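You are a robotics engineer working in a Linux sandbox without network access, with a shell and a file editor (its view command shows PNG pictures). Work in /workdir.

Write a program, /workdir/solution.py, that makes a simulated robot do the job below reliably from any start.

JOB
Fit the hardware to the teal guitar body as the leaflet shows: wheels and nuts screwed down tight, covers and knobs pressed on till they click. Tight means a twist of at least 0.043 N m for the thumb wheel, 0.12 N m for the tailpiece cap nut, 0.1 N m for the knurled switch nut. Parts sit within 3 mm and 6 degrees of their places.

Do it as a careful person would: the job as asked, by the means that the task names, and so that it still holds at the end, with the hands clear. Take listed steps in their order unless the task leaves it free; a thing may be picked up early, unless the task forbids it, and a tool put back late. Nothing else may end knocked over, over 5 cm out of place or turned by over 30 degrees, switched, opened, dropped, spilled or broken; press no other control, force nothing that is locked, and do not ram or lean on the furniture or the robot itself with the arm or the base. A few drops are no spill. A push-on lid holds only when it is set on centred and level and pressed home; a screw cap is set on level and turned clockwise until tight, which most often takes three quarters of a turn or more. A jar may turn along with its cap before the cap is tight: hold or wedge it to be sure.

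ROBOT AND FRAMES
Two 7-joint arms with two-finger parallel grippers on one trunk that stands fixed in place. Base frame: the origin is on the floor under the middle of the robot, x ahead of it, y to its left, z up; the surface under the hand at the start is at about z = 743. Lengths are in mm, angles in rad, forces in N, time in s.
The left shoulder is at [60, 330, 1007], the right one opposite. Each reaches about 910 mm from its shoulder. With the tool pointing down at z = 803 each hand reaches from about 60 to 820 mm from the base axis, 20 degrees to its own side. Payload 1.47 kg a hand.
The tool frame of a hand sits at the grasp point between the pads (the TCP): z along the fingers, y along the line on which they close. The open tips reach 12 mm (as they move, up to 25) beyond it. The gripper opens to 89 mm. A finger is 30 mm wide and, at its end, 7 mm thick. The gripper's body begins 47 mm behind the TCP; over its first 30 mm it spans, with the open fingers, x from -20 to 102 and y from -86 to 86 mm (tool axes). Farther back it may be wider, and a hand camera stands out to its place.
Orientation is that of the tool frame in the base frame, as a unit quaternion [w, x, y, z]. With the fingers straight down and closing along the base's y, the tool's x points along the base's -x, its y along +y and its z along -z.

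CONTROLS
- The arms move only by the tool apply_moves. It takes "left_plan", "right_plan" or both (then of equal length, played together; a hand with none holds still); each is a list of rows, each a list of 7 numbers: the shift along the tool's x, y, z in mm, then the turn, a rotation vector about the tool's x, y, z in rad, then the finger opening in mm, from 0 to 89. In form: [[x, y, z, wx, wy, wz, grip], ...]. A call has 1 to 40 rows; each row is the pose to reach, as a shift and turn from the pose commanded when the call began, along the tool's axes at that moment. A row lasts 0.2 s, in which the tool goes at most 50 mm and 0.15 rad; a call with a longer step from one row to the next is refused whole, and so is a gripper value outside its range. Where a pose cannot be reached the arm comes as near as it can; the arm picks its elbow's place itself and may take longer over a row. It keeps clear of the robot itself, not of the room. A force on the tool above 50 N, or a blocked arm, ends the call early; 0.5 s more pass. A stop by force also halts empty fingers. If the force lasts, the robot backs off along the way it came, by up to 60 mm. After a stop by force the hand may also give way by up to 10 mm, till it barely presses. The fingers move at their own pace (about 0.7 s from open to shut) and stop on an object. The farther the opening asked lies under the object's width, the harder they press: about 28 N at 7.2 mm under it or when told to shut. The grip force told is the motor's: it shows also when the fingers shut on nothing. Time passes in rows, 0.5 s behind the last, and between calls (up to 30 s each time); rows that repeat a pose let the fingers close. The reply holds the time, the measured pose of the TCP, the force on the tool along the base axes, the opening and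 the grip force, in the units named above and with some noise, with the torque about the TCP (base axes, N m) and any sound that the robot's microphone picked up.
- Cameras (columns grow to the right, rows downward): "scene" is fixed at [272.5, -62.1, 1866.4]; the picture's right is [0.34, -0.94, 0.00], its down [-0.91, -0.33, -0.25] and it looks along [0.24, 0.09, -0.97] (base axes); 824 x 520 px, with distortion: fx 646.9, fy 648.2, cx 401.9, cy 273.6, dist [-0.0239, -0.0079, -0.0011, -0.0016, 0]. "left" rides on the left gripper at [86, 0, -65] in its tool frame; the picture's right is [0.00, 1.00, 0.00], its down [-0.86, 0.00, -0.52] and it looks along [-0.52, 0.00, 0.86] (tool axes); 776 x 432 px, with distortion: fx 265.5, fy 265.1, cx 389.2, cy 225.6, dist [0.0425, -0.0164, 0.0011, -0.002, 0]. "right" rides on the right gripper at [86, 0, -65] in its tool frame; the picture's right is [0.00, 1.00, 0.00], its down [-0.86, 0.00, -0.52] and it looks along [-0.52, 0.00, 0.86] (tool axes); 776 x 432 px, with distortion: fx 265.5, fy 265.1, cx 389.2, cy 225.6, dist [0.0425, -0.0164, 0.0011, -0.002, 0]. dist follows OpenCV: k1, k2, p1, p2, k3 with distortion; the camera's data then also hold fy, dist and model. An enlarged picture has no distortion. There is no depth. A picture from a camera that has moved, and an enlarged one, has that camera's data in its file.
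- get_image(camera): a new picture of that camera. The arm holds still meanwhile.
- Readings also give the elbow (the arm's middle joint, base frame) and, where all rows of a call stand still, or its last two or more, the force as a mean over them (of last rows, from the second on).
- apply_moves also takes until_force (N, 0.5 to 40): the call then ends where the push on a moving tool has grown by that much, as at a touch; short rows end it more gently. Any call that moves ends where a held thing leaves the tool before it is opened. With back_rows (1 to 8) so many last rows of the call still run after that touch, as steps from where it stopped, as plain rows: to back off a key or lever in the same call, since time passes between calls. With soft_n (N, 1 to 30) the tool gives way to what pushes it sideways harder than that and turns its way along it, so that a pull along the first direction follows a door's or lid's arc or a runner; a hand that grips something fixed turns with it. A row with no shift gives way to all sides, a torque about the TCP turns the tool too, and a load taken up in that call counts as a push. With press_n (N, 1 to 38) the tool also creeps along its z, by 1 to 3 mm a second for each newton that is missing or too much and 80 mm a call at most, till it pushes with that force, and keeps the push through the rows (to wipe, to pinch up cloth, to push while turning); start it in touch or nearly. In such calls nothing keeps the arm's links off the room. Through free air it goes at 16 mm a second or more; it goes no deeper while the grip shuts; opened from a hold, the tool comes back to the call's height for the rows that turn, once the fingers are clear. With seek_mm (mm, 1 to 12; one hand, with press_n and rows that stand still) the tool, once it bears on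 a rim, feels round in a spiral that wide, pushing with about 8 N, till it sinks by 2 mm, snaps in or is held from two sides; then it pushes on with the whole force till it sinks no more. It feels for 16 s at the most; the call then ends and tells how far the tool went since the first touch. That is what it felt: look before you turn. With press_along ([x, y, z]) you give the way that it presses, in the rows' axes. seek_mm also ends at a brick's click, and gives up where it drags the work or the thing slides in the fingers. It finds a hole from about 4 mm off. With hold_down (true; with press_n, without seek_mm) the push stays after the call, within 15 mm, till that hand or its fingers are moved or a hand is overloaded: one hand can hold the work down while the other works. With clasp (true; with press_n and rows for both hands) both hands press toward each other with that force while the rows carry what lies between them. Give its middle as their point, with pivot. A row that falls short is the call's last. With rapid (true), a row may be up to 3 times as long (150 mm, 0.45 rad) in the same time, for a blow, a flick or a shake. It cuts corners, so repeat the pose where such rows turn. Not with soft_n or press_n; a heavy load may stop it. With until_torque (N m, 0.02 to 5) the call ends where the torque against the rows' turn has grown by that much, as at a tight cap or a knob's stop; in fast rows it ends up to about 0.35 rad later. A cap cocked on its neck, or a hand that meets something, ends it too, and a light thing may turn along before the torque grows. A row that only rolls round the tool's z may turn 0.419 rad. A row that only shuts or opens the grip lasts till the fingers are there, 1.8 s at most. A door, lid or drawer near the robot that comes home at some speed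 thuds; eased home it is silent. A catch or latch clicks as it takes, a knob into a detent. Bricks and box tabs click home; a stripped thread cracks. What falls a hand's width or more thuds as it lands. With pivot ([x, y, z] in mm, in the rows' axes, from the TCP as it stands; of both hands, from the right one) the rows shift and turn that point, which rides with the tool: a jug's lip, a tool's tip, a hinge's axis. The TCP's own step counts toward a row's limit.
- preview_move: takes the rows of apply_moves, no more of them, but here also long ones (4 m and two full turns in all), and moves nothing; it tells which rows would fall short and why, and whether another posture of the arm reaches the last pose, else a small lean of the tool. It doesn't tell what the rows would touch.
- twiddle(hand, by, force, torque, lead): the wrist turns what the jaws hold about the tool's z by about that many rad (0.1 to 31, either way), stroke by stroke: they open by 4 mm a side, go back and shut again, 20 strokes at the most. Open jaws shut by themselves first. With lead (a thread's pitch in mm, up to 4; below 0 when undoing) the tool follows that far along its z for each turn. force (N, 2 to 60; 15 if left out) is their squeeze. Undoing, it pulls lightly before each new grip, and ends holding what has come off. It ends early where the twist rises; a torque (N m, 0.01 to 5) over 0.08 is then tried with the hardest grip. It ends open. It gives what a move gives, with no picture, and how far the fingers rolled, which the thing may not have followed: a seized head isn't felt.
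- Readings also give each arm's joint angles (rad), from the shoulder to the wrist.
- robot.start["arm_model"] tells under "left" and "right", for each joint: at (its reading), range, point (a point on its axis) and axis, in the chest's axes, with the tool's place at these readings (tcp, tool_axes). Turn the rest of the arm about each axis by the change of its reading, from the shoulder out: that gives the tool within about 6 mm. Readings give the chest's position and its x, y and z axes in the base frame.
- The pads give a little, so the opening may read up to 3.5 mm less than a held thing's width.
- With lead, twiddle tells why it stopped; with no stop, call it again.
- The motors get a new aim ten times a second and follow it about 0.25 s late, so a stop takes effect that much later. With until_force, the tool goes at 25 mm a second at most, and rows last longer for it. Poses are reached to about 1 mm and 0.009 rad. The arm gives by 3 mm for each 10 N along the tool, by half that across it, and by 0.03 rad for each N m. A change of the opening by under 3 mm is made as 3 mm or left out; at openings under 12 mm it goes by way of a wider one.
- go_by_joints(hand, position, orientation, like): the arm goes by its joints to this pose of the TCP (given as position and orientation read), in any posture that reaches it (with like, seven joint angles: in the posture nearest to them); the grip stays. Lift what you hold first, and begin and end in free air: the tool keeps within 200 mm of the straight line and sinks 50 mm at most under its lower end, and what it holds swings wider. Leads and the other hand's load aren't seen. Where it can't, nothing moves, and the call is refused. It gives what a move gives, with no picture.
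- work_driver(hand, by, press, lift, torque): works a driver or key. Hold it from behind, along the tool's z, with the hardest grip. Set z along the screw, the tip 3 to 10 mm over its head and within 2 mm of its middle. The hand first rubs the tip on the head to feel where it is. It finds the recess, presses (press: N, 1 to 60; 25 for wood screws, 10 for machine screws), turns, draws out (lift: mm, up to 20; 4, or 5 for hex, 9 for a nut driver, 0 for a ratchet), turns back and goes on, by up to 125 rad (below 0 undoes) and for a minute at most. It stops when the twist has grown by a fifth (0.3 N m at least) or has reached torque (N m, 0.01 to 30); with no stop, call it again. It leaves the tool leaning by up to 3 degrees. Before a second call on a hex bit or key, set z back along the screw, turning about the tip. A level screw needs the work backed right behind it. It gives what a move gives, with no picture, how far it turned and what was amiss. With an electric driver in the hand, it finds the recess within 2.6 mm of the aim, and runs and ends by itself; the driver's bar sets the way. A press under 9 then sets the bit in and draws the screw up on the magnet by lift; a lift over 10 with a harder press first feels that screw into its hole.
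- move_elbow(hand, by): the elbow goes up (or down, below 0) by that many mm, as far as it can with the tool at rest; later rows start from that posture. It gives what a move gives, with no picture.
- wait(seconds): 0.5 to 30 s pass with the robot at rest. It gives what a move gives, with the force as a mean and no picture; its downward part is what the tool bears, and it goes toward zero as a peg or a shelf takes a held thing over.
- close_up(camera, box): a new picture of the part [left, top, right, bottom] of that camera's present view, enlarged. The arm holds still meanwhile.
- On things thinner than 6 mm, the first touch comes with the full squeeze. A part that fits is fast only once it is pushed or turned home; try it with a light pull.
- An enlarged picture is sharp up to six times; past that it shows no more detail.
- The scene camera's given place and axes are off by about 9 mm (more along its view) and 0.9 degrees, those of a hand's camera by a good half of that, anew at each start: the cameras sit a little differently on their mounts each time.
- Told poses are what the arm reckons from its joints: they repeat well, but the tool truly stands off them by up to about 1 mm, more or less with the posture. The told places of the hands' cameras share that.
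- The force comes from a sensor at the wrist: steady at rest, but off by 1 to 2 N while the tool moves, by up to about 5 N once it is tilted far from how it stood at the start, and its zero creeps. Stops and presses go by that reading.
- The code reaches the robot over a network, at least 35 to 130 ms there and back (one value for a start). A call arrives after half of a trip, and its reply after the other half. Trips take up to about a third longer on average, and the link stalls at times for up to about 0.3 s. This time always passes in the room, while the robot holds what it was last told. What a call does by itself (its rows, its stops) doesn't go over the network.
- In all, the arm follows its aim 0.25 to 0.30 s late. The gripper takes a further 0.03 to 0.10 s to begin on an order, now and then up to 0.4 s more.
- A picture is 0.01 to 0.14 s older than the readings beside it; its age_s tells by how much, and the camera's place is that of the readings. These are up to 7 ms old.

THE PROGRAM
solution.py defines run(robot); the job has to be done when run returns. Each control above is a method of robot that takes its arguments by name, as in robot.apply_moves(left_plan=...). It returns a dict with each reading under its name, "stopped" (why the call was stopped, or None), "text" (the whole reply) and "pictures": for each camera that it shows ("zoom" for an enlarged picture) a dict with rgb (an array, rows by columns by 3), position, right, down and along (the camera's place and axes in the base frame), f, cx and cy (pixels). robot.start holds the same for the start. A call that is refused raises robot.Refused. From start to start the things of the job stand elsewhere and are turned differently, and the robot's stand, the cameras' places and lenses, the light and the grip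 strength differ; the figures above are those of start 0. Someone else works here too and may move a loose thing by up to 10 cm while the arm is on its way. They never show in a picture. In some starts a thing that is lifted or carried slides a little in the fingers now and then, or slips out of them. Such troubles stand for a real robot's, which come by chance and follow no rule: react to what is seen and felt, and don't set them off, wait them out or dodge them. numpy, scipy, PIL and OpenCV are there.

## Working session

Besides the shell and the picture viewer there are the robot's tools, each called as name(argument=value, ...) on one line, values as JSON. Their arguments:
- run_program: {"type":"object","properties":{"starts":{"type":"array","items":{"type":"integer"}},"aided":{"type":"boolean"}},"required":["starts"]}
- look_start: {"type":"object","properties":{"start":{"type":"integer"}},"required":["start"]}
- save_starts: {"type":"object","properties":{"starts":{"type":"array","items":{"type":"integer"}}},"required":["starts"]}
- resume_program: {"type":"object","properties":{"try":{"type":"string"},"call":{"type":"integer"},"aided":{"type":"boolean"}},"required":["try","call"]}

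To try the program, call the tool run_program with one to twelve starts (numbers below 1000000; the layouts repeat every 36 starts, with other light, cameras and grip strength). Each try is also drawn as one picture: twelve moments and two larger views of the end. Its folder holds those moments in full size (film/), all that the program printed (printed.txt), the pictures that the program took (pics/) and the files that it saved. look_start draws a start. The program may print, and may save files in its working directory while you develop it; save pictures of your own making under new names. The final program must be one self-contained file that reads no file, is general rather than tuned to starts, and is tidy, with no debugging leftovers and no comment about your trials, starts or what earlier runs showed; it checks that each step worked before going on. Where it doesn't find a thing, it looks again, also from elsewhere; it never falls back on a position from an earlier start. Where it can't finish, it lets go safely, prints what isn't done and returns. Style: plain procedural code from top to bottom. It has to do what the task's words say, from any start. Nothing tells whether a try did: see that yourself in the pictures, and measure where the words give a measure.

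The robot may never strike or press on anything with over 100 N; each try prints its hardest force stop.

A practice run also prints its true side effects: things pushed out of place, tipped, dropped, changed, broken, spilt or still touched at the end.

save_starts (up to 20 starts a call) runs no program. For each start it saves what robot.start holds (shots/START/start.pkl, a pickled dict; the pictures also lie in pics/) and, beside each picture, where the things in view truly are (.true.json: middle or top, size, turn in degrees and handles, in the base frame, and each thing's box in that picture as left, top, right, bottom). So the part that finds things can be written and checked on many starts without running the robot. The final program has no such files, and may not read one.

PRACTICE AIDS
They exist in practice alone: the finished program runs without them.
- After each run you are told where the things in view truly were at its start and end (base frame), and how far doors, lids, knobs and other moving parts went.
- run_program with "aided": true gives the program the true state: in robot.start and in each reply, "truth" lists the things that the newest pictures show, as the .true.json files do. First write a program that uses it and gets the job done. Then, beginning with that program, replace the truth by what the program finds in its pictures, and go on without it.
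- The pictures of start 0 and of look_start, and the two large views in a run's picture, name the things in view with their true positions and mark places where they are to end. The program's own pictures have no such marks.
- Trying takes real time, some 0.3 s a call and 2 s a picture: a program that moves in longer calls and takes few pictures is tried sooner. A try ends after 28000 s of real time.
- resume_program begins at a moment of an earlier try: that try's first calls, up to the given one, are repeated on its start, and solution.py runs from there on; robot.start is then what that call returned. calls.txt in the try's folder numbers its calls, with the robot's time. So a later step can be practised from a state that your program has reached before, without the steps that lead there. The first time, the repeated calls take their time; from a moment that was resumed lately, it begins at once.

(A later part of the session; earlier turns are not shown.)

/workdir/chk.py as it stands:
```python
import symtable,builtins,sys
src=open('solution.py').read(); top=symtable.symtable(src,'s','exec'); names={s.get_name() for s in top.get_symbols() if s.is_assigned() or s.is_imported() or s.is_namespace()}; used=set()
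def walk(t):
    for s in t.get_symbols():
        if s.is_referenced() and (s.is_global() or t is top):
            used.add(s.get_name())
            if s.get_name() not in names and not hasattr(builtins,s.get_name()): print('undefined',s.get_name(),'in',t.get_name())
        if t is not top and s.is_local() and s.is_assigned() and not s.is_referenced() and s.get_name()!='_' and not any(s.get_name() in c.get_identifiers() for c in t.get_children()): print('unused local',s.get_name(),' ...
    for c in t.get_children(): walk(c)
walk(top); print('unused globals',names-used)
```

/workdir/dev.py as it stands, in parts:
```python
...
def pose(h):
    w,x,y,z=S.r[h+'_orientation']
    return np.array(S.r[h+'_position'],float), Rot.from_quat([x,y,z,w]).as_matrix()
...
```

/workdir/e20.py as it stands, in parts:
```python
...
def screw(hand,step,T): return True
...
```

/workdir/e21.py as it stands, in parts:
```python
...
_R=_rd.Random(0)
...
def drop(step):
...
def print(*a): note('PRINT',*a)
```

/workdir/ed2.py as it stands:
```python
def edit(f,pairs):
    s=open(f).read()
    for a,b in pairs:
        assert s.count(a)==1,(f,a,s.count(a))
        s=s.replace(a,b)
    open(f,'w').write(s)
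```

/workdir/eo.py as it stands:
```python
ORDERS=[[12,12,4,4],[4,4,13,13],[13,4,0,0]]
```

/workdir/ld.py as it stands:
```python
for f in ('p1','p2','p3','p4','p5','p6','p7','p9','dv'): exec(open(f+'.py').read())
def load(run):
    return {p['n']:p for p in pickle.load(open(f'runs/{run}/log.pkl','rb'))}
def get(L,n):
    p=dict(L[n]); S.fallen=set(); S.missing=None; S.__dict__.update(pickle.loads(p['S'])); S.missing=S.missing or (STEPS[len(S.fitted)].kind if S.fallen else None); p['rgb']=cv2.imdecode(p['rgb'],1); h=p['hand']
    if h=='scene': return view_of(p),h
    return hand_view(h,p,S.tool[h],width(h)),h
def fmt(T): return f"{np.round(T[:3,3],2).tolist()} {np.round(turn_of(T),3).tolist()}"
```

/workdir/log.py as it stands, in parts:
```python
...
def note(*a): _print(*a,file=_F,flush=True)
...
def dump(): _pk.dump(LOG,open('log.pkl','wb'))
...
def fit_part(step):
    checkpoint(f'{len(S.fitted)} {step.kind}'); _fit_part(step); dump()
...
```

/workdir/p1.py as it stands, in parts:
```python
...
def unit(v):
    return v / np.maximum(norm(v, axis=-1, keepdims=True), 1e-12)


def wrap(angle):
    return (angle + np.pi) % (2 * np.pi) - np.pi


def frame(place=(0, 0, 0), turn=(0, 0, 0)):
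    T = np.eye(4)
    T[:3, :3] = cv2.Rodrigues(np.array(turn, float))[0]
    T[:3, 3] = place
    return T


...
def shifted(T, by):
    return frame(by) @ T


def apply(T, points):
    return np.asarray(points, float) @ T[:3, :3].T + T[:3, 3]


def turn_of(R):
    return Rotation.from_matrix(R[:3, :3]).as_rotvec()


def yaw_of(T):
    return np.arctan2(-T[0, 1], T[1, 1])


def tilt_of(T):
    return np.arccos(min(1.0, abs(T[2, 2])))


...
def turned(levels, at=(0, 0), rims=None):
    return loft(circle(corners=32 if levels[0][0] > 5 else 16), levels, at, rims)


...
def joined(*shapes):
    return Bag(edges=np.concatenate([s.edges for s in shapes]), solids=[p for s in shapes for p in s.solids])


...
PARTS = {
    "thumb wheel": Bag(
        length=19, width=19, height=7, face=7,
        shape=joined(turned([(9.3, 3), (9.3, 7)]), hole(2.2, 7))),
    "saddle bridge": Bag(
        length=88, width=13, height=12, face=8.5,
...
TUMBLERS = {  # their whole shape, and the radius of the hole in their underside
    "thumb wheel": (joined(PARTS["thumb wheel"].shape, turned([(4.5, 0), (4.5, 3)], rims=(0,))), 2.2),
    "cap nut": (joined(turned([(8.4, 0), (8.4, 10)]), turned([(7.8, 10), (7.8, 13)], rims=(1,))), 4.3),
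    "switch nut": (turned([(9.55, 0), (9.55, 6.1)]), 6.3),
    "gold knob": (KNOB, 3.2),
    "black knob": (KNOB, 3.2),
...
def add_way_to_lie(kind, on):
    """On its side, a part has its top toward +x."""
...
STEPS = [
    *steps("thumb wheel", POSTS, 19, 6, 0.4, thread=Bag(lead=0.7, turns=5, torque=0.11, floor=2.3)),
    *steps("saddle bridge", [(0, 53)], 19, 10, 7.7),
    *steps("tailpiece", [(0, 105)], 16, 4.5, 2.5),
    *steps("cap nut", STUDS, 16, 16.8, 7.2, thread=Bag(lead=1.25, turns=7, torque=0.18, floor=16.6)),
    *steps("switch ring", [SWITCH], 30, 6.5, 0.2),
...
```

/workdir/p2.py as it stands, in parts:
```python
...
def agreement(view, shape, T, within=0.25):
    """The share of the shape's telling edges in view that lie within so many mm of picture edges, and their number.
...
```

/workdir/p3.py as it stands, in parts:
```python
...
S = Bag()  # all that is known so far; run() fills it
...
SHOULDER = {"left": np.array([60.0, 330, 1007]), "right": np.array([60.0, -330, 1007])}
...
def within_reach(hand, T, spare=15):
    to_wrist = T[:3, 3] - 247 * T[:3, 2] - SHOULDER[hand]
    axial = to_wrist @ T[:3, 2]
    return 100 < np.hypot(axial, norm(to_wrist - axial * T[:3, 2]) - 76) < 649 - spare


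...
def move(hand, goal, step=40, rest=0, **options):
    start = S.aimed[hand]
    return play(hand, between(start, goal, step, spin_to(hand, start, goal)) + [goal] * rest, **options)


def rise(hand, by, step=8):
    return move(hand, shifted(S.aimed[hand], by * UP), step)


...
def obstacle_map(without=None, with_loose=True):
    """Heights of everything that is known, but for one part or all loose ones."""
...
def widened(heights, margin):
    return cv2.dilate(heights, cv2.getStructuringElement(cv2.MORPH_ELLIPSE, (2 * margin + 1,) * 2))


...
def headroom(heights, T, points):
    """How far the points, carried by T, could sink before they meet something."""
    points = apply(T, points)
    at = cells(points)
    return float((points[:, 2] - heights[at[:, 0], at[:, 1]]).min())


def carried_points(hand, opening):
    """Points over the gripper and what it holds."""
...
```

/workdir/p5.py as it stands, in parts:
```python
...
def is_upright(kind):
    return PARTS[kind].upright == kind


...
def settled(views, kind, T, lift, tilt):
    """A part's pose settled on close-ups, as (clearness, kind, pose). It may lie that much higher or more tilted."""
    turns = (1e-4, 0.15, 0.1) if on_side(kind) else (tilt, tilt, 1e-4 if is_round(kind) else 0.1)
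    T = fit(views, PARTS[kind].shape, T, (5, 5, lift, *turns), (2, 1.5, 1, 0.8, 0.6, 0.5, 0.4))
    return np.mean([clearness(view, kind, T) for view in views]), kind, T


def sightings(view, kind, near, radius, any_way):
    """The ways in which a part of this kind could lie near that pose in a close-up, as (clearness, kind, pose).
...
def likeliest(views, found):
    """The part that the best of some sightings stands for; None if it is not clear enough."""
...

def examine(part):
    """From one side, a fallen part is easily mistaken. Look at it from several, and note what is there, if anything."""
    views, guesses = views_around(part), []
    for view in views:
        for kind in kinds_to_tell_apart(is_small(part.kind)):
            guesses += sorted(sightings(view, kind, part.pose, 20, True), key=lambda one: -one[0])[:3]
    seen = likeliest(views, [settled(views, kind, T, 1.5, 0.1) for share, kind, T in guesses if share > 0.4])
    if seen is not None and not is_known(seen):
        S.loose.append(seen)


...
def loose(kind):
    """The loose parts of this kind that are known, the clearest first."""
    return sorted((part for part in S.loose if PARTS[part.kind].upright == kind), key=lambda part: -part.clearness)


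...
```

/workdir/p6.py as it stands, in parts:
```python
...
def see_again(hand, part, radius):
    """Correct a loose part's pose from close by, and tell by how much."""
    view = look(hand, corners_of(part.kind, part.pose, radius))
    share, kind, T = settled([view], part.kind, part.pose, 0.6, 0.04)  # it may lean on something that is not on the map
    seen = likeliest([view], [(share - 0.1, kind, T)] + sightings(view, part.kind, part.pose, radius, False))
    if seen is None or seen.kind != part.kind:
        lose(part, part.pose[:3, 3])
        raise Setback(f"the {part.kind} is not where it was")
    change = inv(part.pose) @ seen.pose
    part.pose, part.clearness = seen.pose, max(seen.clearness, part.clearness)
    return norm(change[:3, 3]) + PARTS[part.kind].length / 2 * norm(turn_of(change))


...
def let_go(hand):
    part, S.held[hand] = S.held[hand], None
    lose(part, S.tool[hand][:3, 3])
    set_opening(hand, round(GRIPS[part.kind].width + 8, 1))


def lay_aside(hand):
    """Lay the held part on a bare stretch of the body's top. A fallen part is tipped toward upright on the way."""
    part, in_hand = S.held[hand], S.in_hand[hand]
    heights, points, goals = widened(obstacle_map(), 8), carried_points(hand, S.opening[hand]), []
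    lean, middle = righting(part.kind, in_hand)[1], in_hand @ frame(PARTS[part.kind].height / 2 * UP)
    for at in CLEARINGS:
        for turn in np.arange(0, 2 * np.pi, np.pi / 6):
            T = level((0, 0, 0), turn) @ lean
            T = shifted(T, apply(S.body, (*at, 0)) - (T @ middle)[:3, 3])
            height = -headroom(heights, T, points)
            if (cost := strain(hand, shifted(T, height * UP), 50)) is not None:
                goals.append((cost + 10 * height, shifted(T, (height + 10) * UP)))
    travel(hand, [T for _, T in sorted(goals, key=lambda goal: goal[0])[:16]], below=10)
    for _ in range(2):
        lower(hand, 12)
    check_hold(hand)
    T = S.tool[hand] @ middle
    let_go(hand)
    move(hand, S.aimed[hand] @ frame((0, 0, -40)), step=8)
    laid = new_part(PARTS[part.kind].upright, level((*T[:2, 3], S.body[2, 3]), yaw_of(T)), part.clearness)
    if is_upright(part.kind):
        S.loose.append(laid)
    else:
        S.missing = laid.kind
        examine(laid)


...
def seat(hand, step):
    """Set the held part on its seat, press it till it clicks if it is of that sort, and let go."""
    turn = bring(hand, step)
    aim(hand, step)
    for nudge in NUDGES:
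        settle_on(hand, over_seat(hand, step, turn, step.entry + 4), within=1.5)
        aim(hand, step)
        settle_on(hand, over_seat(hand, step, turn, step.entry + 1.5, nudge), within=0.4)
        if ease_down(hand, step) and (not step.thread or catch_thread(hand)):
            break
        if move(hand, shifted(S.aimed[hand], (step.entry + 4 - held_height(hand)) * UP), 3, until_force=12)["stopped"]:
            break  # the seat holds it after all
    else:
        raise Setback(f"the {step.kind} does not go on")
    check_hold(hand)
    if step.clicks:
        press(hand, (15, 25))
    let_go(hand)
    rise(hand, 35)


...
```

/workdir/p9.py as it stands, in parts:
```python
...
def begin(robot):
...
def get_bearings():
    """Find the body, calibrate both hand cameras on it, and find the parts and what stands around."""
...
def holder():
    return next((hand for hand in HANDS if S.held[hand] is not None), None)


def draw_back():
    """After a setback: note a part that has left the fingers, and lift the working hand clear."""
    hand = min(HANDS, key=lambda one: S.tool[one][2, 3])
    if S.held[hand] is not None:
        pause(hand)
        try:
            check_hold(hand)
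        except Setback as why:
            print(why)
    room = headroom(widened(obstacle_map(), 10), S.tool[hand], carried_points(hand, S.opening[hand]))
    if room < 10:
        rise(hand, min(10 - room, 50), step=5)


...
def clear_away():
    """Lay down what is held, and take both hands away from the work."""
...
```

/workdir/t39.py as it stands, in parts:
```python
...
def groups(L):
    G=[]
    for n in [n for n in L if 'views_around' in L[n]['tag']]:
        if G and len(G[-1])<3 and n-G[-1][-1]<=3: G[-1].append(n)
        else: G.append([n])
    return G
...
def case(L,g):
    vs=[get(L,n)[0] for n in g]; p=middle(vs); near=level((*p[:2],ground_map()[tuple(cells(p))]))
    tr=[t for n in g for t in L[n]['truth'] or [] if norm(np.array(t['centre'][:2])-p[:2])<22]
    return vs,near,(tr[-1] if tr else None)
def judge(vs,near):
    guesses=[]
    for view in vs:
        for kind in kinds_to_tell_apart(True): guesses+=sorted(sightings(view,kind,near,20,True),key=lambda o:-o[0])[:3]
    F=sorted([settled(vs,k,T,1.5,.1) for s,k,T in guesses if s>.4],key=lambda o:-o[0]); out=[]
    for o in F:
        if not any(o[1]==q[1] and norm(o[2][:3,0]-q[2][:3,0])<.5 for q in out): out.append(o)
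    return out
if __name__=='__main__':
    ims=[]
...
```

View /workdir/tmp/a.png

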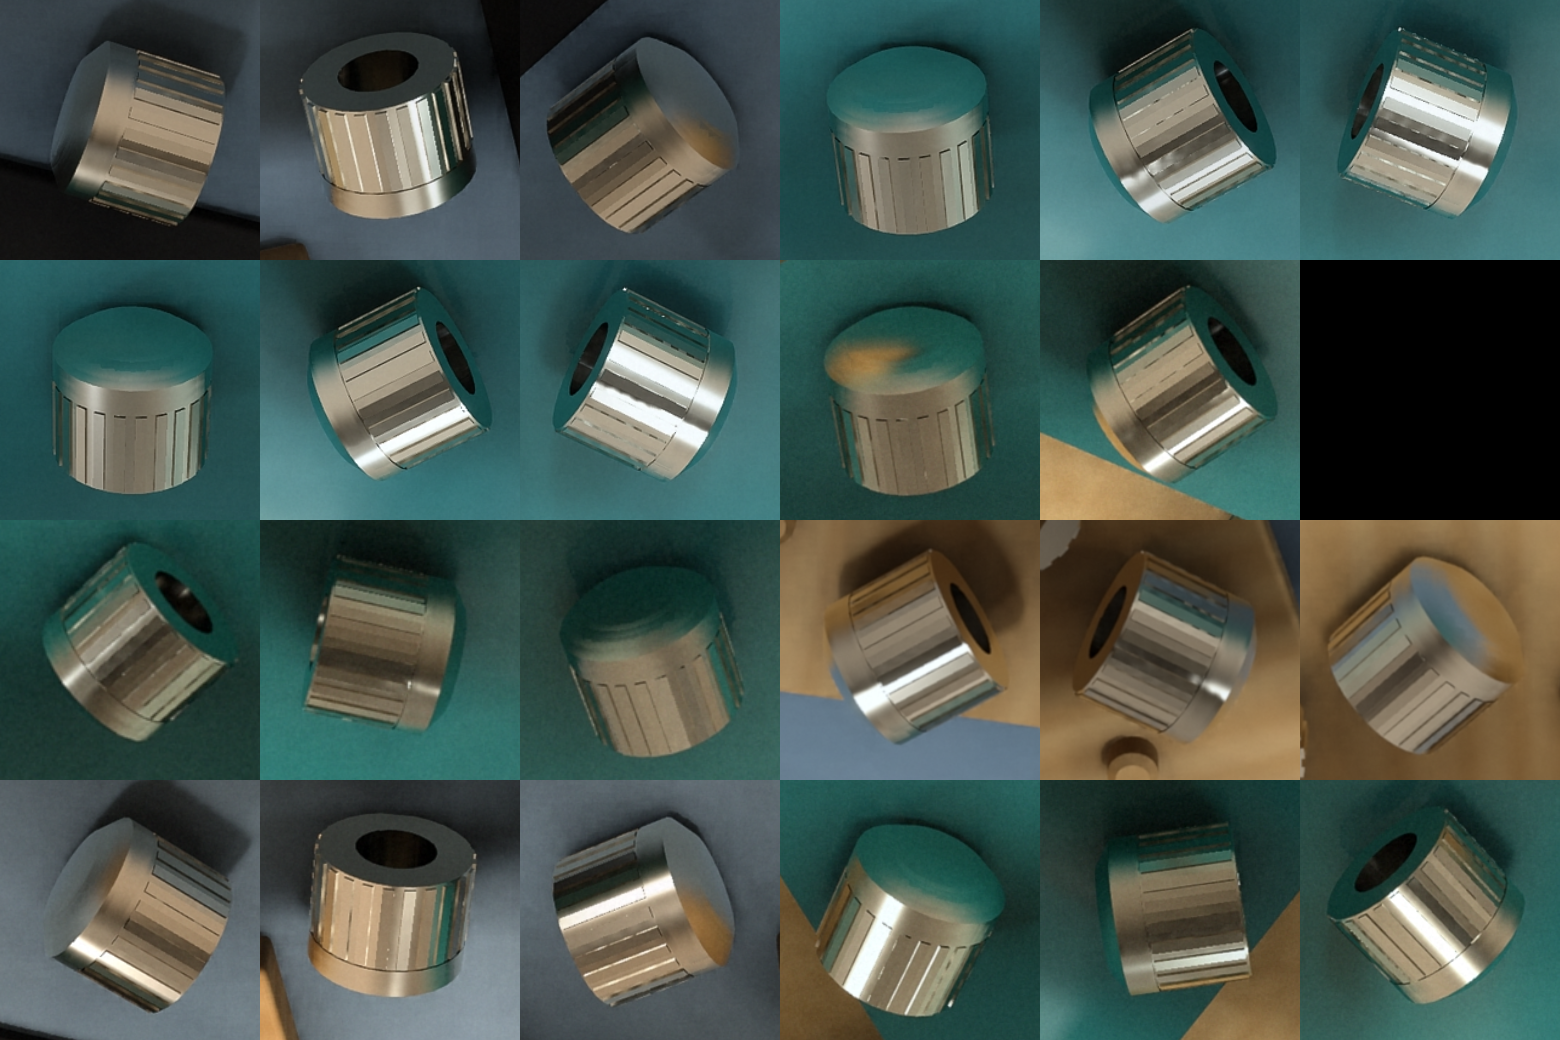

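```bash
cd /workdir && cat > t44.py <<'EOF'
exec(open('ld.py').read()); exec(open('ds.py').read())
C=pickle.load(open('tmp/sidecaps.pkl','rb')); K='cap nut on its side'
def holes_of(shape): return Bag(edges=shape.edges[(shape.edges[:,6:9]==shape.edges[:,9:12]).all(1)],solids=shape.solids)
def hs(vs,k,T):
    a=[agreement(v,holes_of(PARTS[k].shape),T,.4) for v in vs]; a=[s for s,c in a if c]
    return np.mean(a) if a else .5
def trial(name,shape,bore):
    TUMBLERS['cap nut']=(shape,bore); add_way_to_lie('cap nut','side'); R=[]
    for run,i,vs,T in C:
        s,k,T2=settled(vs,K,T,1.5,.1); s,k,T2=settled(vs,K,T2,1.5,.1); R.append((s,hs(vs,K,T2),T2[2,3]-T[2,3]))
    R=np.array(R); print(name,'clear',R[:,0].round(2),R[:,0].mean().round(3),'hole',R[:,1].round(2),'dz',R[:,2].mean().round(2),flush=True)
trial('now',*TUMBLERS['cap nut'])
for r,rc,zk,zt,b in ((8.4,8.4,9.8,13,4.3),(8.4,8.2,9.8,13,4.3),(8.3,8.3,9.8,13,4.3),(8.5,8.5,9.8,13,4.3),(8.4,8.4,9.5,13,4.3),(8.4,8.4,10.1,13,4.3),(8.4,8.4,9.8,12.7,4.3),(8.4,8.4,9.8,13.3,4.3),(8.4,8.4,9.8,13,4.1),(8.4,8.4,9.8,13,4.5)):
    trial((r,rc,zk,zt,b),turned([(r,0),(r,zk),(rc,zt)]),b)
trial('plain',turned([(8.4,0),(8.4,13)]),4.3)
EOF
OMP_NUM_THREADS=1 python t44.py
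```

```text
now clear [0.71 0.57 0.64 0.61 0.62 0.72 0.68 0.64] 0.648 hole [1.   0.52 0.81 0.44 0.56 1.   1.   1.  ] dz -0.01
(8.4, 8.4, 9.8, 13, 4.3) clear [0.91 0.67 0.69 0.84 0.74 0.81 0.81 0.82] 0.785 hole [1.   0.83 0.92 1.   0.96 0.94 1.   1.  ] dz -0.16
(8.4, 8.2, 9.8, 13, 4.3) clear [0.84 0.67 0.65 0.78 0.72 0.8  0.72 0.79] 0.746 hole [1.   0.69 0.84 1.   1.   1.   1.   1.  ] dz -0.13
(8.3, 8.3, 9.8, 13, 4.3) clear [0.78 0.69 0.64 0.75 0.66 0.75 0.71 0.8 ] 0.723 hole [1.   0.85 0.86 0.94 1.   1.   1.   1.  ] dz -0.1
(8.5, 8.5, 9.8, 13, 4.3) clear [0.89 0.72 0.76 0.85 0.84 0.84 0.83 0.83] 0.82 hole [1.   0.84 0.84 1.   1.   0.99 1.   1.  ] dz -0.18
(8.4, 8.4, 9.5, 13, 4.3) clear [0.88 0.66 0.73 0.86 0.76 0.76 0.72 0.78] 0.77 hole [0.94 0.82 0.83 1.   0.95 0.9  0.95 1.  ] dz -0.16
(8.4, 8.4, 10.1, 13, 4.3) clear [0.86 0.71 0.72 0.86 0.75 0.83 0.77 0.8 ] 0.787 hole [1.   0.87 0.97 1.   0.95 0.98 1.   0.96] dz -0.12
(8.4, 8.4, 9.8, 12.7, 4.3) clear [0.86 0.67 0.65 0.8  0.7  0.77 0.74 0.73] 0.74 hole [1.   0.84 0.83 1.   0.91 0.98 1.   0.97] dz -0.22
(8.4, 8.4, 9.8, 13.3, 4.3) clear [0.83 0.66 0.65 0.85 0.73 0.82 0.71 0.81] 0.758 hole [1.   0.85 1.   1.   1.   0.97 1.   1.  ] dz -0.08
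(8.4, 8.4, 9.8, 13, 4.1) clear [0.88 0.69 0.69 0.84 0.74 0.81 0.8  0.82] 0.782 hole [1.   0.82 0.78 1.   0.96 0.96 1.   1.  ] dz -0.16
(8.4, 8.4, 9.8, 13, 4.5) clear [0.89 0.68 0.68 0.82 0.74 0.81 0.81 0.82] 0.782 hole [1.   0.97 0.95 0.96 0.96 0.94 1.   1.  ] dz -0.16
plain clear [0.85 0.68 0.73 0.86 0.8  0.83 0.81 0.85] 0.801 hole [1.   0.95 1.   1.   0.94 1.   1.   1.  ] dz -0.17
```

```bash
cd /workdir && sed -i '/^for r,rc/,$d' t44.py && cat >> t44.py <<'EOF'
for r,rc,zk,zt,b in ((8.5,8.5,10,13,4.4),(8.6,8.6,10,13,4.4),(8.6,8.5,10,13,4.4),(8.55,8.55,10,13.1,4.4)):
    trial((r,rc,zk,zt,b),turned([(r,0),(r,zk),(rc,zt)]),b)
trial('plain',turned([(8.5,0),(8.5,13)]),4.4)
trial('plain',turned([(8.55,0),(8.55,13.1)]),4.4)
trial('part',PARTS['cap nut'].shape,4.4)
EOF
OMP_NUM_THREADS=1 python t44.py
```

```text
now clear [0.71 0.57 0.64 0.61 0.62 0.72 0.68 0.64] 0.648 hole [1.   0.52 0.81 0.44 0.56 1.   1.   1.  ] dz -0.01
(8.5, 8.5, 10, 13, 4.4) clear [0.89 0.68 0.74 0.86 0.81 0.83 0.87 0.82] 0.811 hole [1.   0.98 0.97 1.   0.96 0.98 1.   1.  ] dz -0.18
(8.6, 8.6, 10, 13, 4.4) clear [0.83 0.66 0.72 0.86 0.8  0.79 0.82 0.8 ] 0.785 hole [1.   0.95 0.99 1.   1.   0.97 1.   0.95] dz -0.23
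(8.6, 8.5, 10, 13, 4.4) clear [0.86 0.65 0.73 0.87 0.81 0.82 0.82 0.83] 0.798 hole [1.   0.97 1.   1.   1.   1.   1.   1.  ] dz -0.2
(8.55, 8.55, 10, 13.1, 4.4) clear [0.84 0.67 0.76 0.88 0.8  0.85 0.85 0.84] 0.812 hole [1.   0.92 0.97 1.   1.   0.98 1.   1.  ] dz -0.2
plain clear [0.91 0.64 0.71 0.85 0.86 0.85 0.87 0.84] 0.817 hole [1.   0.88 1.   1.   1.   1.   1.   1.  ] dz -0.2
plain clear [0.87 0.62 0.73 0.88 0.84 0.83 0.8  0.86] 0.804 hole [1.   0.84 1.   1.   1.   1.   1.   1.  ] dz -0.21
part clear [0.93 0.65 0.72 0.88 0.85 0.82 0.81 0.87] 0.814 hole [1.   0.94 1.   1.   0.94 1.   1.   1.  ] dz -0.19
```

```bash
cd /workdir && python - <<'EOF'
from ed2 import edit
edit('p1.py',[('''(joined(turned([(8.4, 0), (8.4, 10)]), turned([(7.8, 10), (7.8, 13)], rims=(1,))), 4.3),''','''(turned([(8.5, 0), (8.5, 10), (8.5, 13)]), 4.4),''')])
edit('p5.py',[('''def examine(part):''','''def holes_show(views, kind, T):
    """How well the views show the holes of a part at T, from -0.5 to 0.5. They tell which way round it lies."""
    shape = PARTS[kind].shape
    holes = Bag(edges=shape.edges[(shape.edges[:, 6:9] == shape.edges[:, 9:12]).all(1)], solids=shape.solids)
    shares = [share for share, count in (agreement(view, holes, T, 0.4) for view in views) if count]
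    return np.mean(shares) - 0.5 if shares else 0


def examine(part):'''),
('''    seen = likeliest(views, [settled(views, kind, T, 1.5, 0.1) for share, kind, T in guesses if share > 0.4])
''','''    found = [settled(views, kind, T, 1.5, 0.1) for share, kind, T in guesses if share > 0.4]
    seen = likeliest(views, [(share + 0.4 * holes_show(views, kind, T), kind, T) for share, kind, T in found])
''')])
EOF
cat > t41.py <<'EOF'
# collect examine cases with truth; hypotheses with hole scores
exec(open('t39.py').read().split("if __name__")[0])
from multiprocessing import Pool
def one(run):
    L=load(run); out=[]
    for i,g in enumerate(groups(L)):
        vs,near,t=case(L,g)
        F=judge(vs,near); F=sorted([(o[0]+.4*holes_show(vs,o[1],o[2]),o[0],o[1],o[2]) for o in F],key=lambda o:-o[0])
        out.append((run,i,g,t,F))
    return out
if __name__=='__main__':
    R=sum(Pool(2).map(one,sys.argv[1:]),[]); pickle.dump(R,open('tmp/cases2.pkl','wb'))
    for run,i,g,t,F in R: print(run[4:],i,len(g),t and (t['name'][-10:],t['tilt'],round(float(wrap(np.radians(t['yaw']+90))),1)),[(k.replace('on its ','')[-9:],round(float(s),2),round(float(h),2),round(float(yaw_of(T)),1),round(float(tilt_of(T)),2)) for s,h,k,T in F[:2]])
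EOF
ls runs | grep 033; time OMP_NUM_THREADS=1 python t41.py 033_start1 033_start7 033_start5 033_start10 033_start12 033_start14
```

```text
033_start1
033_start10
033_start12
033_start14
033_start2
033_start4
033_start5
033_start7
start1 0 1 ('gold knob', 85, -1.9) [('knob side', 0.82, 0.82, -2.0, 0.1), ('knob side', 0.8, 0.8, 1.2, 0.09)]
start1 1 3 ('gold knob', 85, -1.9) [('knob side', 1.11, 0.91, -2.0, 0.1), ('knob side', 0.63, 0.75, 1.2, 0.1)]
start1 2 3 ('gold knob', 0, 3.1) [('gold knob', 1.17, 0.97, -0.0, 0.0), ('knob head', 0.45, 0.64, 0.0, 0.0)]
start1 3 3 ('ce cap nut', 139, 1.3) [('umb wheel', 0.41, 0.48, -0.0, 0.38), ('cap nut', 0.4, 0.4, 0.0, 0.1)]
start1 4 3 ('ce cap nut', 139, 1.3) [(' nut side', 0.46, 0.4, 1.8, 0.01), ('cap nut', 0.46, 0.46, -0.0, 0.18)]
start1 5 3 None [(' nut side', 0.31, 0.29, -3.1, 0.05), ('cap nut', 0.28, 0.28, 0.0, 0.04)]
start1 6 3 ('tailpiece', 0, 1.4) [(' nut side', 0.2, 0.27, -1.7, 0.03)]
start1 7 3 ('ce cap nut', 139, 1.3) [('cap nut', 0.45, 0.45, -0.0, 0.24), ('witch nut', 0.38, 0.38, 0.1, 0.42)]
start1 8 3 None []
start1 9 3 ('ce cap nut', 139, 1.3) [('witch nut', 0.35, 0.39, 0.0, 0.46), (' nut side', 0.34, 0.34, -0.7, 0.25)]
start1 10 3 None [(' nut side', 0.49, 0.4, 3.1, 0.07), (' nut side', 0.45, 0.38, -1.6, 0.09)]
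start1 11 3 None []
start1 12 3 ('ce cap nut', 139, 1.3) [(' nut side', 0.52, 0.36, -1.5, 0.21), ('cap nut', 0.49, 0.49, -0.0, 0.16)]
start7 0 2 ('black knob', 90, 0.1) [('knob side', 1.06, 0.86, -3.0, 0.0), ('knob side', 0.63, 0.67, 0.1, 0.01)]
start7 1 3 ('black knob', 0, 0.1) [('gold knob', 1.14, 0.94, 0.0, 0.0), ('knob head', 0.34, 0.54, -0.0, 0.0)]
start7 2 3 ('black knob', 180, -1.1) [('knob head', 1.11, 0.91, -0.0, 0.01), ('knob side', -0.02, 0.18, 1.5, 0.22)]
start7 3 3 ('black knob', 90, -0.5) [('knob side', 1.1, 0.9, 2.6, 0.0), ('knob side', 0.71, 0.73, -0.5, 0.0)]
start7 4 3 ('black knob', 0, 0.8) [('gold knob', 1.12, 0.92, -0.0, 0.0), ('knob head', 0.33, 0.53, -0.0, 0.01)]
start7 5 3 ('ce cap nut', 157, 3.1) [(' nut head', 0.76, 0.63, 0.0, 0.24), (' nut side', 0.44, 0.4, 0.4, 0.26)]
start7 6 3 ('ce cap nut', 157, 3.1) [(' nut head', 1.02, 0.84, 0.0, 0.39), ('cap nut', 0.5, 0.5, 0.0, 0.24)]
start7 7 3 ('ce cap nut', 157, 3.1) [(' nut head', 0.86, 0.69, 0.0, 0.38), (' nut side', 0.38, 0.36, 0.3, 0.24)]
start7 8 3 ('ce cap nut', 157, 3.1) [(' nut head', 0.99, 0.8, 0.0, 0.39), ('cap nut', 0.81, 0.81, 0.0, 0.43)]
start7 9 3 ('ce cap nut', 157, 3.1) [(' nut head', 0.96, 0.76, 0.0, 0.4), ('cap nut', 0.43, 0.43, 0.0, 0.21)]
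start7 10 3 ('ce cap nut', 157, 3.1) [(' nut head', 1.02, 0.82, 0.0, 0.39), ('cap nut', 0.47, 0.47, 0.0, 0.23)]
start7 11 3 ('ce cap nut', 90, 2.7) [(' nut side', 0.89, 0.7, 2.7, 0.01), (' nut side', 0.49, 0.58, -0.5, 0.01)]
start7 12 2 ('ce cap nut', 180, -1.4) [(' nut head', 1.03, 0.84, -0.0, 0.01), ('cap nut', 0.87, 0.87, 0.0, 0.01)]
start7 13 3 ('ce cap nut', 90, 2.6) [(' nut side', 0.94, 0.75, 2.6, 0.02), (' nut side', 0.61, 0.68, -0.5, 0.02)]
start7 14 3 ('ce cap nut', 0, 1.6) [('cap nut', 1.0, 1.0, 0.0, 0.0), (' nut head', 0.65, 0.74, 0.0, 0.0)]
start5 0 3 ('gold knob', 0, 2.7) [('gold knob', 0.74, 0.61, -0.0, 0.02), ('knob head', 0.24, 0.42, -0.0, 0.02)]
start5 1 3 ('ce cap nut', 90, -0.1) [(' nut side', 1.1, 0.9, 3.1, 0.02), (' nut side', 0.61, 0.75, -0.1, 0.02)]
start5 2 3 ('ce cap nut', 180, 1.2) [(' nut head', 1.01, 0.82, -0.0, 0.01), ('cap nut', 0.81, 0.81, -0.0, 0.0)]
start10 0 3 ('gold knob', 85, -0.2) [('knob side', 1.02, 0.83, 3.1, 0.09), ('knob side', 0.57, 0.62, -0.0, 0.09)]
start10 1 3 ('gold knob', 0, -1.7) [('gold knob', 1.17, 0.97, 0.0, 0.01), ('knob head', 0.45, 0.64, 0.0, 0.01)]
start10 2 2 ('ce cap nut', 88, -0.4) [(' nut side', 1.06, 0.86, 2.7, 0.04), (' nut side', 0.65, 0.7, -0.4, 0.04)]
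start10 3 3 ('ce cap nut', 180, 0.2) [(' nut head', 0.99, 0.81, -0.0, 0.01), ('cap nut', 0.79, 0.79, -0.0, 0.01)]
start10 4 3 ('ce cap nut', 88, 2.0) [(' nut side', 1.0, 0.82, -1.2, 0.05), (' nut side', 0.7, 0.71, 2.0, 0.05)]
start10 5 3 ('ce cap nut', 180, 0.1) [(' nut head', 0.98, 0.79, -0.0, 0.02), ('cap nut', 0.83, 0.83, -0.0, 0.02)]
start12 0 3 ('gold knob', 15, -1.6) [('gold knob', 1.18, 0.98, -0.0, 0.25), ('cap nut', 0.3, 0.3, -0.0, 0.14)]
start12 1 3 ('ce cap nut', 88, -2.4) [(' nut side', 1.03, 0.84, -2.4, 0.03), (' nut side', 0.57, 0.71, 0.7, 0.03)]
start12 2 3 ('ce cap nut', 0, -3.1) [('cap nut', 0.88, 0.88, -0.0, 0.02), (' nut head', 0.54, 0.62, 0.0, 0.02)]
start12 3 3 ('humb wheel', 0, 2.2) [('umb wheel', 0.93, 0.73, -0.0, 0.01), ('heel side', 0.47, 0.27, 0.7, 0.38)]
start12 4 3 ('humb wheel', 0, 2.6) [('umb wheel', 1.02, 0.82, 0.0, 0.0), ('heel side', 0.46, 0.26, -1.4, 0.41)]
start14 0 3 ('ce cap nut', 88, 2.8) [(' nut side', 1.09, 0.89, 2.8, 0.05), (' nut side', 0.57, 0.68, -0.3, 0.05)]
start14 1 3 ('ce cap nut', 0, 2.2) [('cap nut', 1.0, 1.0, -0.0, 0.01), (' nut head', 0.6, 0.72, 0.0, 0.0)]
start14 2 3 ('ce cap nut', 88, -0.9) [(' nut side', 1.03, 0.83, 2.3, 0.05), (' nut side', 0.65, 0.73, -0.9, 0.05)]
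start14 3 3 ('ce cap nut', 180, 0.9) [(' nut head', 0.93, 0.75, -0.0, 0.0), ('cap nut', 0.81, 0.81, 0.0, 0.01)]
real	1m37.400s
user	2m56.528s
sys	0m2.460s
```

```bash
cd /workdir && python - <<'EOF'
from ed2 import edit
edit('p5.py',[('''    seen = likeliest(views, [(share + 0.4 * holes_show(views, kind, T), kind, T) for share, kind, T in found])
''','''    seen = likeliest(views, [(share + 0.4 * holes_show(views, kind, T), kind, T) for share, kind, T in found if share > 0.5])
''')])
edit('p6.py',[('''    move(hand, S.aimed[hand] @ frame((0, 0, -40)), step=8)
''','''    rise(hand, 35)
''')])
edit('p9.py',[('''    room = headroom(widened(obstacle_map(), 10), S.tool[hand], carried_points(hand, S.opening[hand]))
    if room < 10:
        rise(hand, min(10 - room, 50), step=5)
''','''    inward = 0 if within_reach(hand, S.tool[hand], spare=8) else 30
    room = headroom(widened(obstacle_map(), 10 + inward), S.tool[hand], carried_points(hand, S.opening[hand]))
    if room < 10:
        rise(hand, min(10 - room, 50), step=5)
    if inward:
        move(hand, shifted(S.aimed[hand], inward * unit((SHOULDER[hand] - S.aimed[hand][:3, 3]) * (1, 1, 0))), step=10)
''')])
EOF
cat > t45.py <<'EOF'
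# replay see_again for fallen parts, starting from the re-run examine result
exec(open('t39.py').read().split("if __name__")[0])
R=pickle.load(open('tmp/cases2.pkl','rb'))
for run in sorted({r[0] for r in R}):
    L=load(run); cs=[r for r in R if r[0]==run]
    for k,(_,i,g,t,F) in enumerate(cs):
        if not F or is_upright(F[0][2]) or F[0][1]<.52: continue
        end=cs[k+1][2][0] if k+1<len(cs) else 1e9; kind,P=F[0][2],F[0][3]
        for j,n in enumerate([n for n in L if g[-1]<n<end and 'see_again' in L[n]['tag']][:2]):
            v,h=get(L,n); rad=(14,7)[j]
            s,_,T=settled([v],kind,P,.6,.04); O=sightings(v,kind,P,rad,False); b=max(O,key=lambda o:o[0],default=(0,0,P))
            d=lambda T:(inv(P)@T)[:3,3].round(1).tolist()+[round(float(norm(turn_of(inv(P)@T))),2)]
            print(run[4:],i,n,kind,'direct',round(s,2),d(T),'search',round(b[0],2),d(b[2]))
EOF
OMP_NUM_THREADS=1 python t45.py
```

```text
start1 1 213 gold knob on its side direct 0.74 [0.7, -0.5, 0.1, 0.01] search 0.74 [0.6, -0.5, 0.4, 0.0]
start1 1 215 gold knob on its side direct 0.83 [0.5, -0.4, 0.3, 0.0] search 0.83 [0.5, -0.4, 0.6, 0.0]
start10 0 199 gold knob on its side direct 0.8 [0.2, 0.1, -0.0, 0.01] search 0.8 [0.0, 0.1, -0.3, 0.01]
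start10 0 201 gold knob on its side direct 0.79 [0.8, -0.1, -0.1, 0.01] search 0.8 [0.6, -0.0, -0.3, 0.01]
start10 2 242 cap nut on its side direct 0.94 [0.3, -0.1, -0.1, 0.02] search 0.96 [0.0, -0.2, 0.1, 0.02]
start10 2 246 cap nut on its side direct 0.96 [-0.0, 0.1, 0.1, 0.02] search 0.98 [-0.2, 0.1, 0.3, 0.02]
start10 3 271 cap nut on its head direct 0.86 [-0.3, -0.2, 0.1, 0.01] search 0.79 [-0.3, -0.2, 0.7, 0.01]
start10 3 273 cap nut on its head direct 0.83 [0.0, -0.4, 0.3, 0.01] search 0.81 [-0.5, -0.4, 1.0, 0.01]
start10 4 327 cap nut on its side direct 0.91 [0.5, 0.3, -0.2, 0.02] search 0.91 [0.0, 0.2, 0.1, 0.02]
start10 4 329 cap nut on its side direct 0.88 [-0.7, 0.0, 0.1, 0.02] search 0.84 [-1.0, 0.1, 0.2, 0.02]
start12 1 214 cap nut on its side direct 0.89 [0.1, -0.3, 0.1, 0.01] search 0.88 [-0.0, -0.2, -0.1, 0.01]
start12 1 216 cap nut on its side direct 0.97 [0.2, -0.3, 0.2, 0.01] search 0.96 [0.0, -0.3, 0.0, 0.01]
start14 0 189 cap nut on its side direct 0.85 [0.7, -0.3, 0.0, 0.0] search 0.85 [0.7, -0.4, 0.2, 0.01]
start14 0 191 cap nut on its side direct 0.84 [0.6, -0.1, 0.0, 0.0] search 0.84 [0.6, -0.1, 0.1, 0.01]
start14 2 234 cap nut on its side direct 0.94 [-0.4, -0.2, -0.1, 0.01] search 0.9 [-0.5, -0.2, -0.0, 0.01]
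start14 2 236 cap nut on its side direct 0.94 [0.3, 0.0, -0.3, 0.01] search 0.8 [-1.1, 0.1, 0.1, 0.02]
start5 1 234 cap nut on its side direct 0.95 [-0.1, 0.1, -0.4, 0.02] search 0.97 [0.1, 0.0, -0.6, 0.02]
start5 1 236 cap nut on its side direct 0.92 [0.0, -0.3, -0.4, 0.01] search 0.89 [0.2, -0.3, -0.5, 0.01]
start7 0 185 gold knob on its side direct 0.73 [-0.3, 0.0, -0.1, 0.01] search 0.78 [-0.1, 0.0, -0.6, 0.0]
start7 0 187 gold knob on its side direct 0.9 [-0.1, 0.1, -0.4, 0.0] search 0.9 [0.1, 0.1, -0.8, 0.01]
start7 2 228 gold knob on its head direct 1.0 [-0.6, -0.0, 0.2, 0.01] search 0.98 [-0.6, -0.1, 0.0, 0.01]
start7 2 230 gold knob on its head direct 0.98 [-0.0, 0.3, 0.0, 0.03] search 0.98 [-0.3, 0.0, 0.1, 0.01]
start7 3 250 gold knob on its side direct 0.82 [0.8, 0.3, -0.1, 0.01] search 0.78 [0.8, 0.3, 0.3, 0.01]
start7 3 252 gold knob on its side direct 0.81 [0.5, 0.4, -0.2, 0.01] search 0.81 [0.6, 0.4, 0.2, 0.01]
start7 5 303 cap nut on its head direct 0.77 [-0.6, 0.1, -0.1, 0.01] search 0.79 [-1.0, -3.7, -1.3, 0.24]
start7 5 305 cap nut on its head direct 0.67 [-0.5, -0.1, -0.3, 0.03] search 0.81 [-1.1, -3.2, -1.4, 0.24]
start7 6 352 cap nut on its head direct 0.83 [-0.6, -0.0, 0.1, 0.01] search 0.81 [-1.0, -6.1, 0.1, 0.39]
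start7 6 355 cap nut on its head direct 0.87 [-0.3, 0.6, -0.1, 0.0] search 0.52 [-0.8, -6.7, -0.4, 0.39]
start7 8 472 cap nut on its head direct 0.83 [-0.9, 0.1, 0.1, 0.01] search 0.83 [-0.8, -5.8, -0.1, 0.38]
start7 8 475 cap nut on its head direct 0.89 [-0.0, 0.6, -0.1, 0.01] search 0.52 [-0.6, -6.8, -0.4, 0.39]
start7 10 649 cap nut on its head direct 0.85 [-0.6, 0.2, 0.1, 0.01] search 0.87 [-0.8, -5.9, -0.1, 0.39]
start7 10 651 cap nut on its head direct 0.7 [-0.3, 0.2, 0.3, 0.0] search 0.72 [-0.6, -5.7, 0.0, 0.39]
start7 11 669 cap nut on its side direct 0.98 [0.7, 0.4, -0.3, 0.04] search 0.97 [0.6, 0.4, -0.2, 0.04]
start7 11 671 cap nut on its side direct 0.95 [-0.2, 0.3, 0.0, 0.03] search 0.96 [-0.3, 0.3, 0.1, 0.03]
start7 12 688 cap nut on its head direct 0.77 [-0.6, -0.3, 0.1, 0.01] search 0.77 [-0.7, -0.4, -0.1, 0.01]
start7 12 690 cap nut on its head direct 0.77 [-0.6, -0.2, -0.1, 0.02] search 0.75 [-0.8, -0.3, -0.2, 0.01]
start7 13 712 cap nut on its side direct 0.82 [0.2, 0.0, 0.0, 0.02] search 0.82 [0.1, 0.0, -0.0, 0.02]
start7 13 714 cap nut on its side direct 0.89 [0.7, -0.1, -0.2, 0.01] search 0.89 [0.6, -0.2, -0.3, 0.01]
```

```bash
cd /workdir && python - <<'EOF'
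from ed2 import edit
edit('p6.py',[('''    share, kind, T = settled([view], part.kind, part.pose, 0.6, 0.04)  # it may lean on something that is not on the map
    seen = likeliest([view], [(share - 0.1, kind, T)] + sightings(view, part.kind, part.pose, radius, False))
''','''    share, kind, T = settled([view], part.kind, part.pose, 0.6, 0.04)
    found = [(share - 0.1, kind, T)]
    if share < 0.62 or tilt_of(part.pose) < 0.15:  # a part that leans is not searched anew while it lies as it lay
        found += sightings(view, part.kind, part.pose, radius, False)
    seen = likeliest([view], found)
''')])
EOF
cat e20.py
```

```text
import random as _rd, copy as _cp
_R=_rd.Random(0)
_trace('examine',lambda r,p:f'{p.kind} {p.clearness:.2f} {fmt(p.pose)} => '+str([(q.kind,round(q.clearness,2),fmt(q.pose)) for q in S.loose if apart(q.pose,p.pose)<30])+' TRUTH '+str([(t['name'],t['centre'],t['tilt'],t['yaw']) for t in (_TR[0] or []) if norm(np.array(t['centre'][:2])-p.pose[:2,3])<45]))
_trace('views_around',lambda r,p:len(r))
_trace('lay_aside',lambda r,h:'')
def screw(hand,step,T): return True
def drop(step):
    part=find(step.kind); p0=part.pose[:2,3].copy(); hand=take(part,step); seat_=apply(S.body,(*step.at,0))[:2]
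    heights,points,goals=widened(obstacle_map(),10),carried_points(hand,S.opening[hand]),[]
    for _ in range(60):
        p=p0+(seat_-p0)*_R.random()+[_R.uniform(-40,40),_R.uniform(-40,40)]
        T=pointing_down((*p,0),_R.uniform(-3.14,3.14),_R.uniform(.7,1.05)); T=shifted(T,(_R.uniform(12,35)-headroom(heights,T,points))*UP)
        if strain(hand,T,30) is not None and T[2,3]<900 and p[0]>400: goals.append(T)
    travel(hand,goals[:10]); let_go(hand); pause(hand,5); rise(hand,30)
    known=[q.pose[:2,3] for q in S.loose]+[pose_of(q)[:2,3] for q in S.fitted]
    call('get_image',camera='scene'); tr=list(_TR[0]); call('get_image',camera=hand); tr+=_TR[0]
    c=[t for t in tr if step.kind.split()[-1] in t['name'] and all(norm(np.array(t['centre'][:2])-k)>6 for k in known)]
    if not c: return 'unseen'
    t=min(c,key=lambda t:norm(np.array(t['centre'][:2])-S.lost_at))
    return f"tilt {t['tilt']} dist {round(norm(np.array(t['centre'][:2])-S.lost_at))} at {t['centre']} body {np.round(apply(inv(S.body),t['centre']))}"
def go(robot):
    begin(robot)
    try: get_bearings()
    except Stuck as why: print('STUCK',why); return
    _R.seed(int(S.loose[0].pose[0,3]*10))
    for k in ORDER:
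        step=_cp.copy(STEPS[k]); step.home={'cap nut':15.1,'thumb wheel':3.3,'switch nut':7.7}.get(step.kind,step.home)
        if step.thread: step.taken+=0
        try: what=drop(step)
        except Setback as why: what='setback '+str(why); draw_back()
        except Stuck as why: note('RESULT',step.kind,'cannot drop',why); continue
        note('DROP',step.kind,what); t0,n0=S.readings['time'],_N[0]
        try: fit_part(step); res='ok'
        except Stuck as why:
            res='FAIL '+str(why)
            try:
                draw_back()
                if holder(): lay_aside(holder())
            except Setback: pass
            S.fitted.append(new_part(step.kind,None,1,level((*step.at,step.home)))); S.loose=[q for q in S.loose if is_upright(q.kind)]
        note('RESULT',step.kind,res,round(S.readings['time']-t0),'s calls',n0,_N[0],what)
    clear_away()
def print(*a): note('PRINT',*a)
```

```bash
cd /workdir && python - <<'EOF'
s=open('e21.py').read(); head=s[:s.index('def go(robot):')]
open('e23.py','w').write(head+'''def screw(hand,step,T): return True
def go(robot):
    begin(robot)
    try: get_bearings()
    except Stuck as why: print('STUCK',why); return
    _R.seed(int(S.loose[0].pose[0,3]*10))
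    for k in _R.choice(ORDERS):
        step=_cp.copy(STEPS[k]); step.home={'cap nut':15.1,'thumb wheel':3.3,'switch nut':7.7}.get(step.kind,step.home); t=None
        for _ in range(3):
            try: t=drop(step); break
            except Setback as why:
                note('PRINT drop:',why); draw_back()
                if holder(): let_go(holder())
            except Stuck: break
        what=t and f"tilt {t['tilt']} at {t['centre']} body {np.round(apply(inv(S.body),t['centre']))}"
        note('DROP',step.kind,what); t0,n0=S.readings['time'],_N[0]
        try: fit_part(step); res='ok'
        except Stuck as why: res='FAIL '+str(why)
        note('RESULT',step.kind,res,round(S.readings['time']-t0),'s calls',n0,_N[0],what); dump()
        if res!='ok' or S.readings['time']>1500: break
    clear_away()
def print(*a): note('PRINT',*a)
''')
open('eo.py','w').write('ORDERS=[[12,4,0,13,7],[4,0,7,12,5],[0,13,4,1,7]]\n')
EOF
./mk log.py e23.py eo.py && python chk.py | grep undefined
```

```text
(no output)
```

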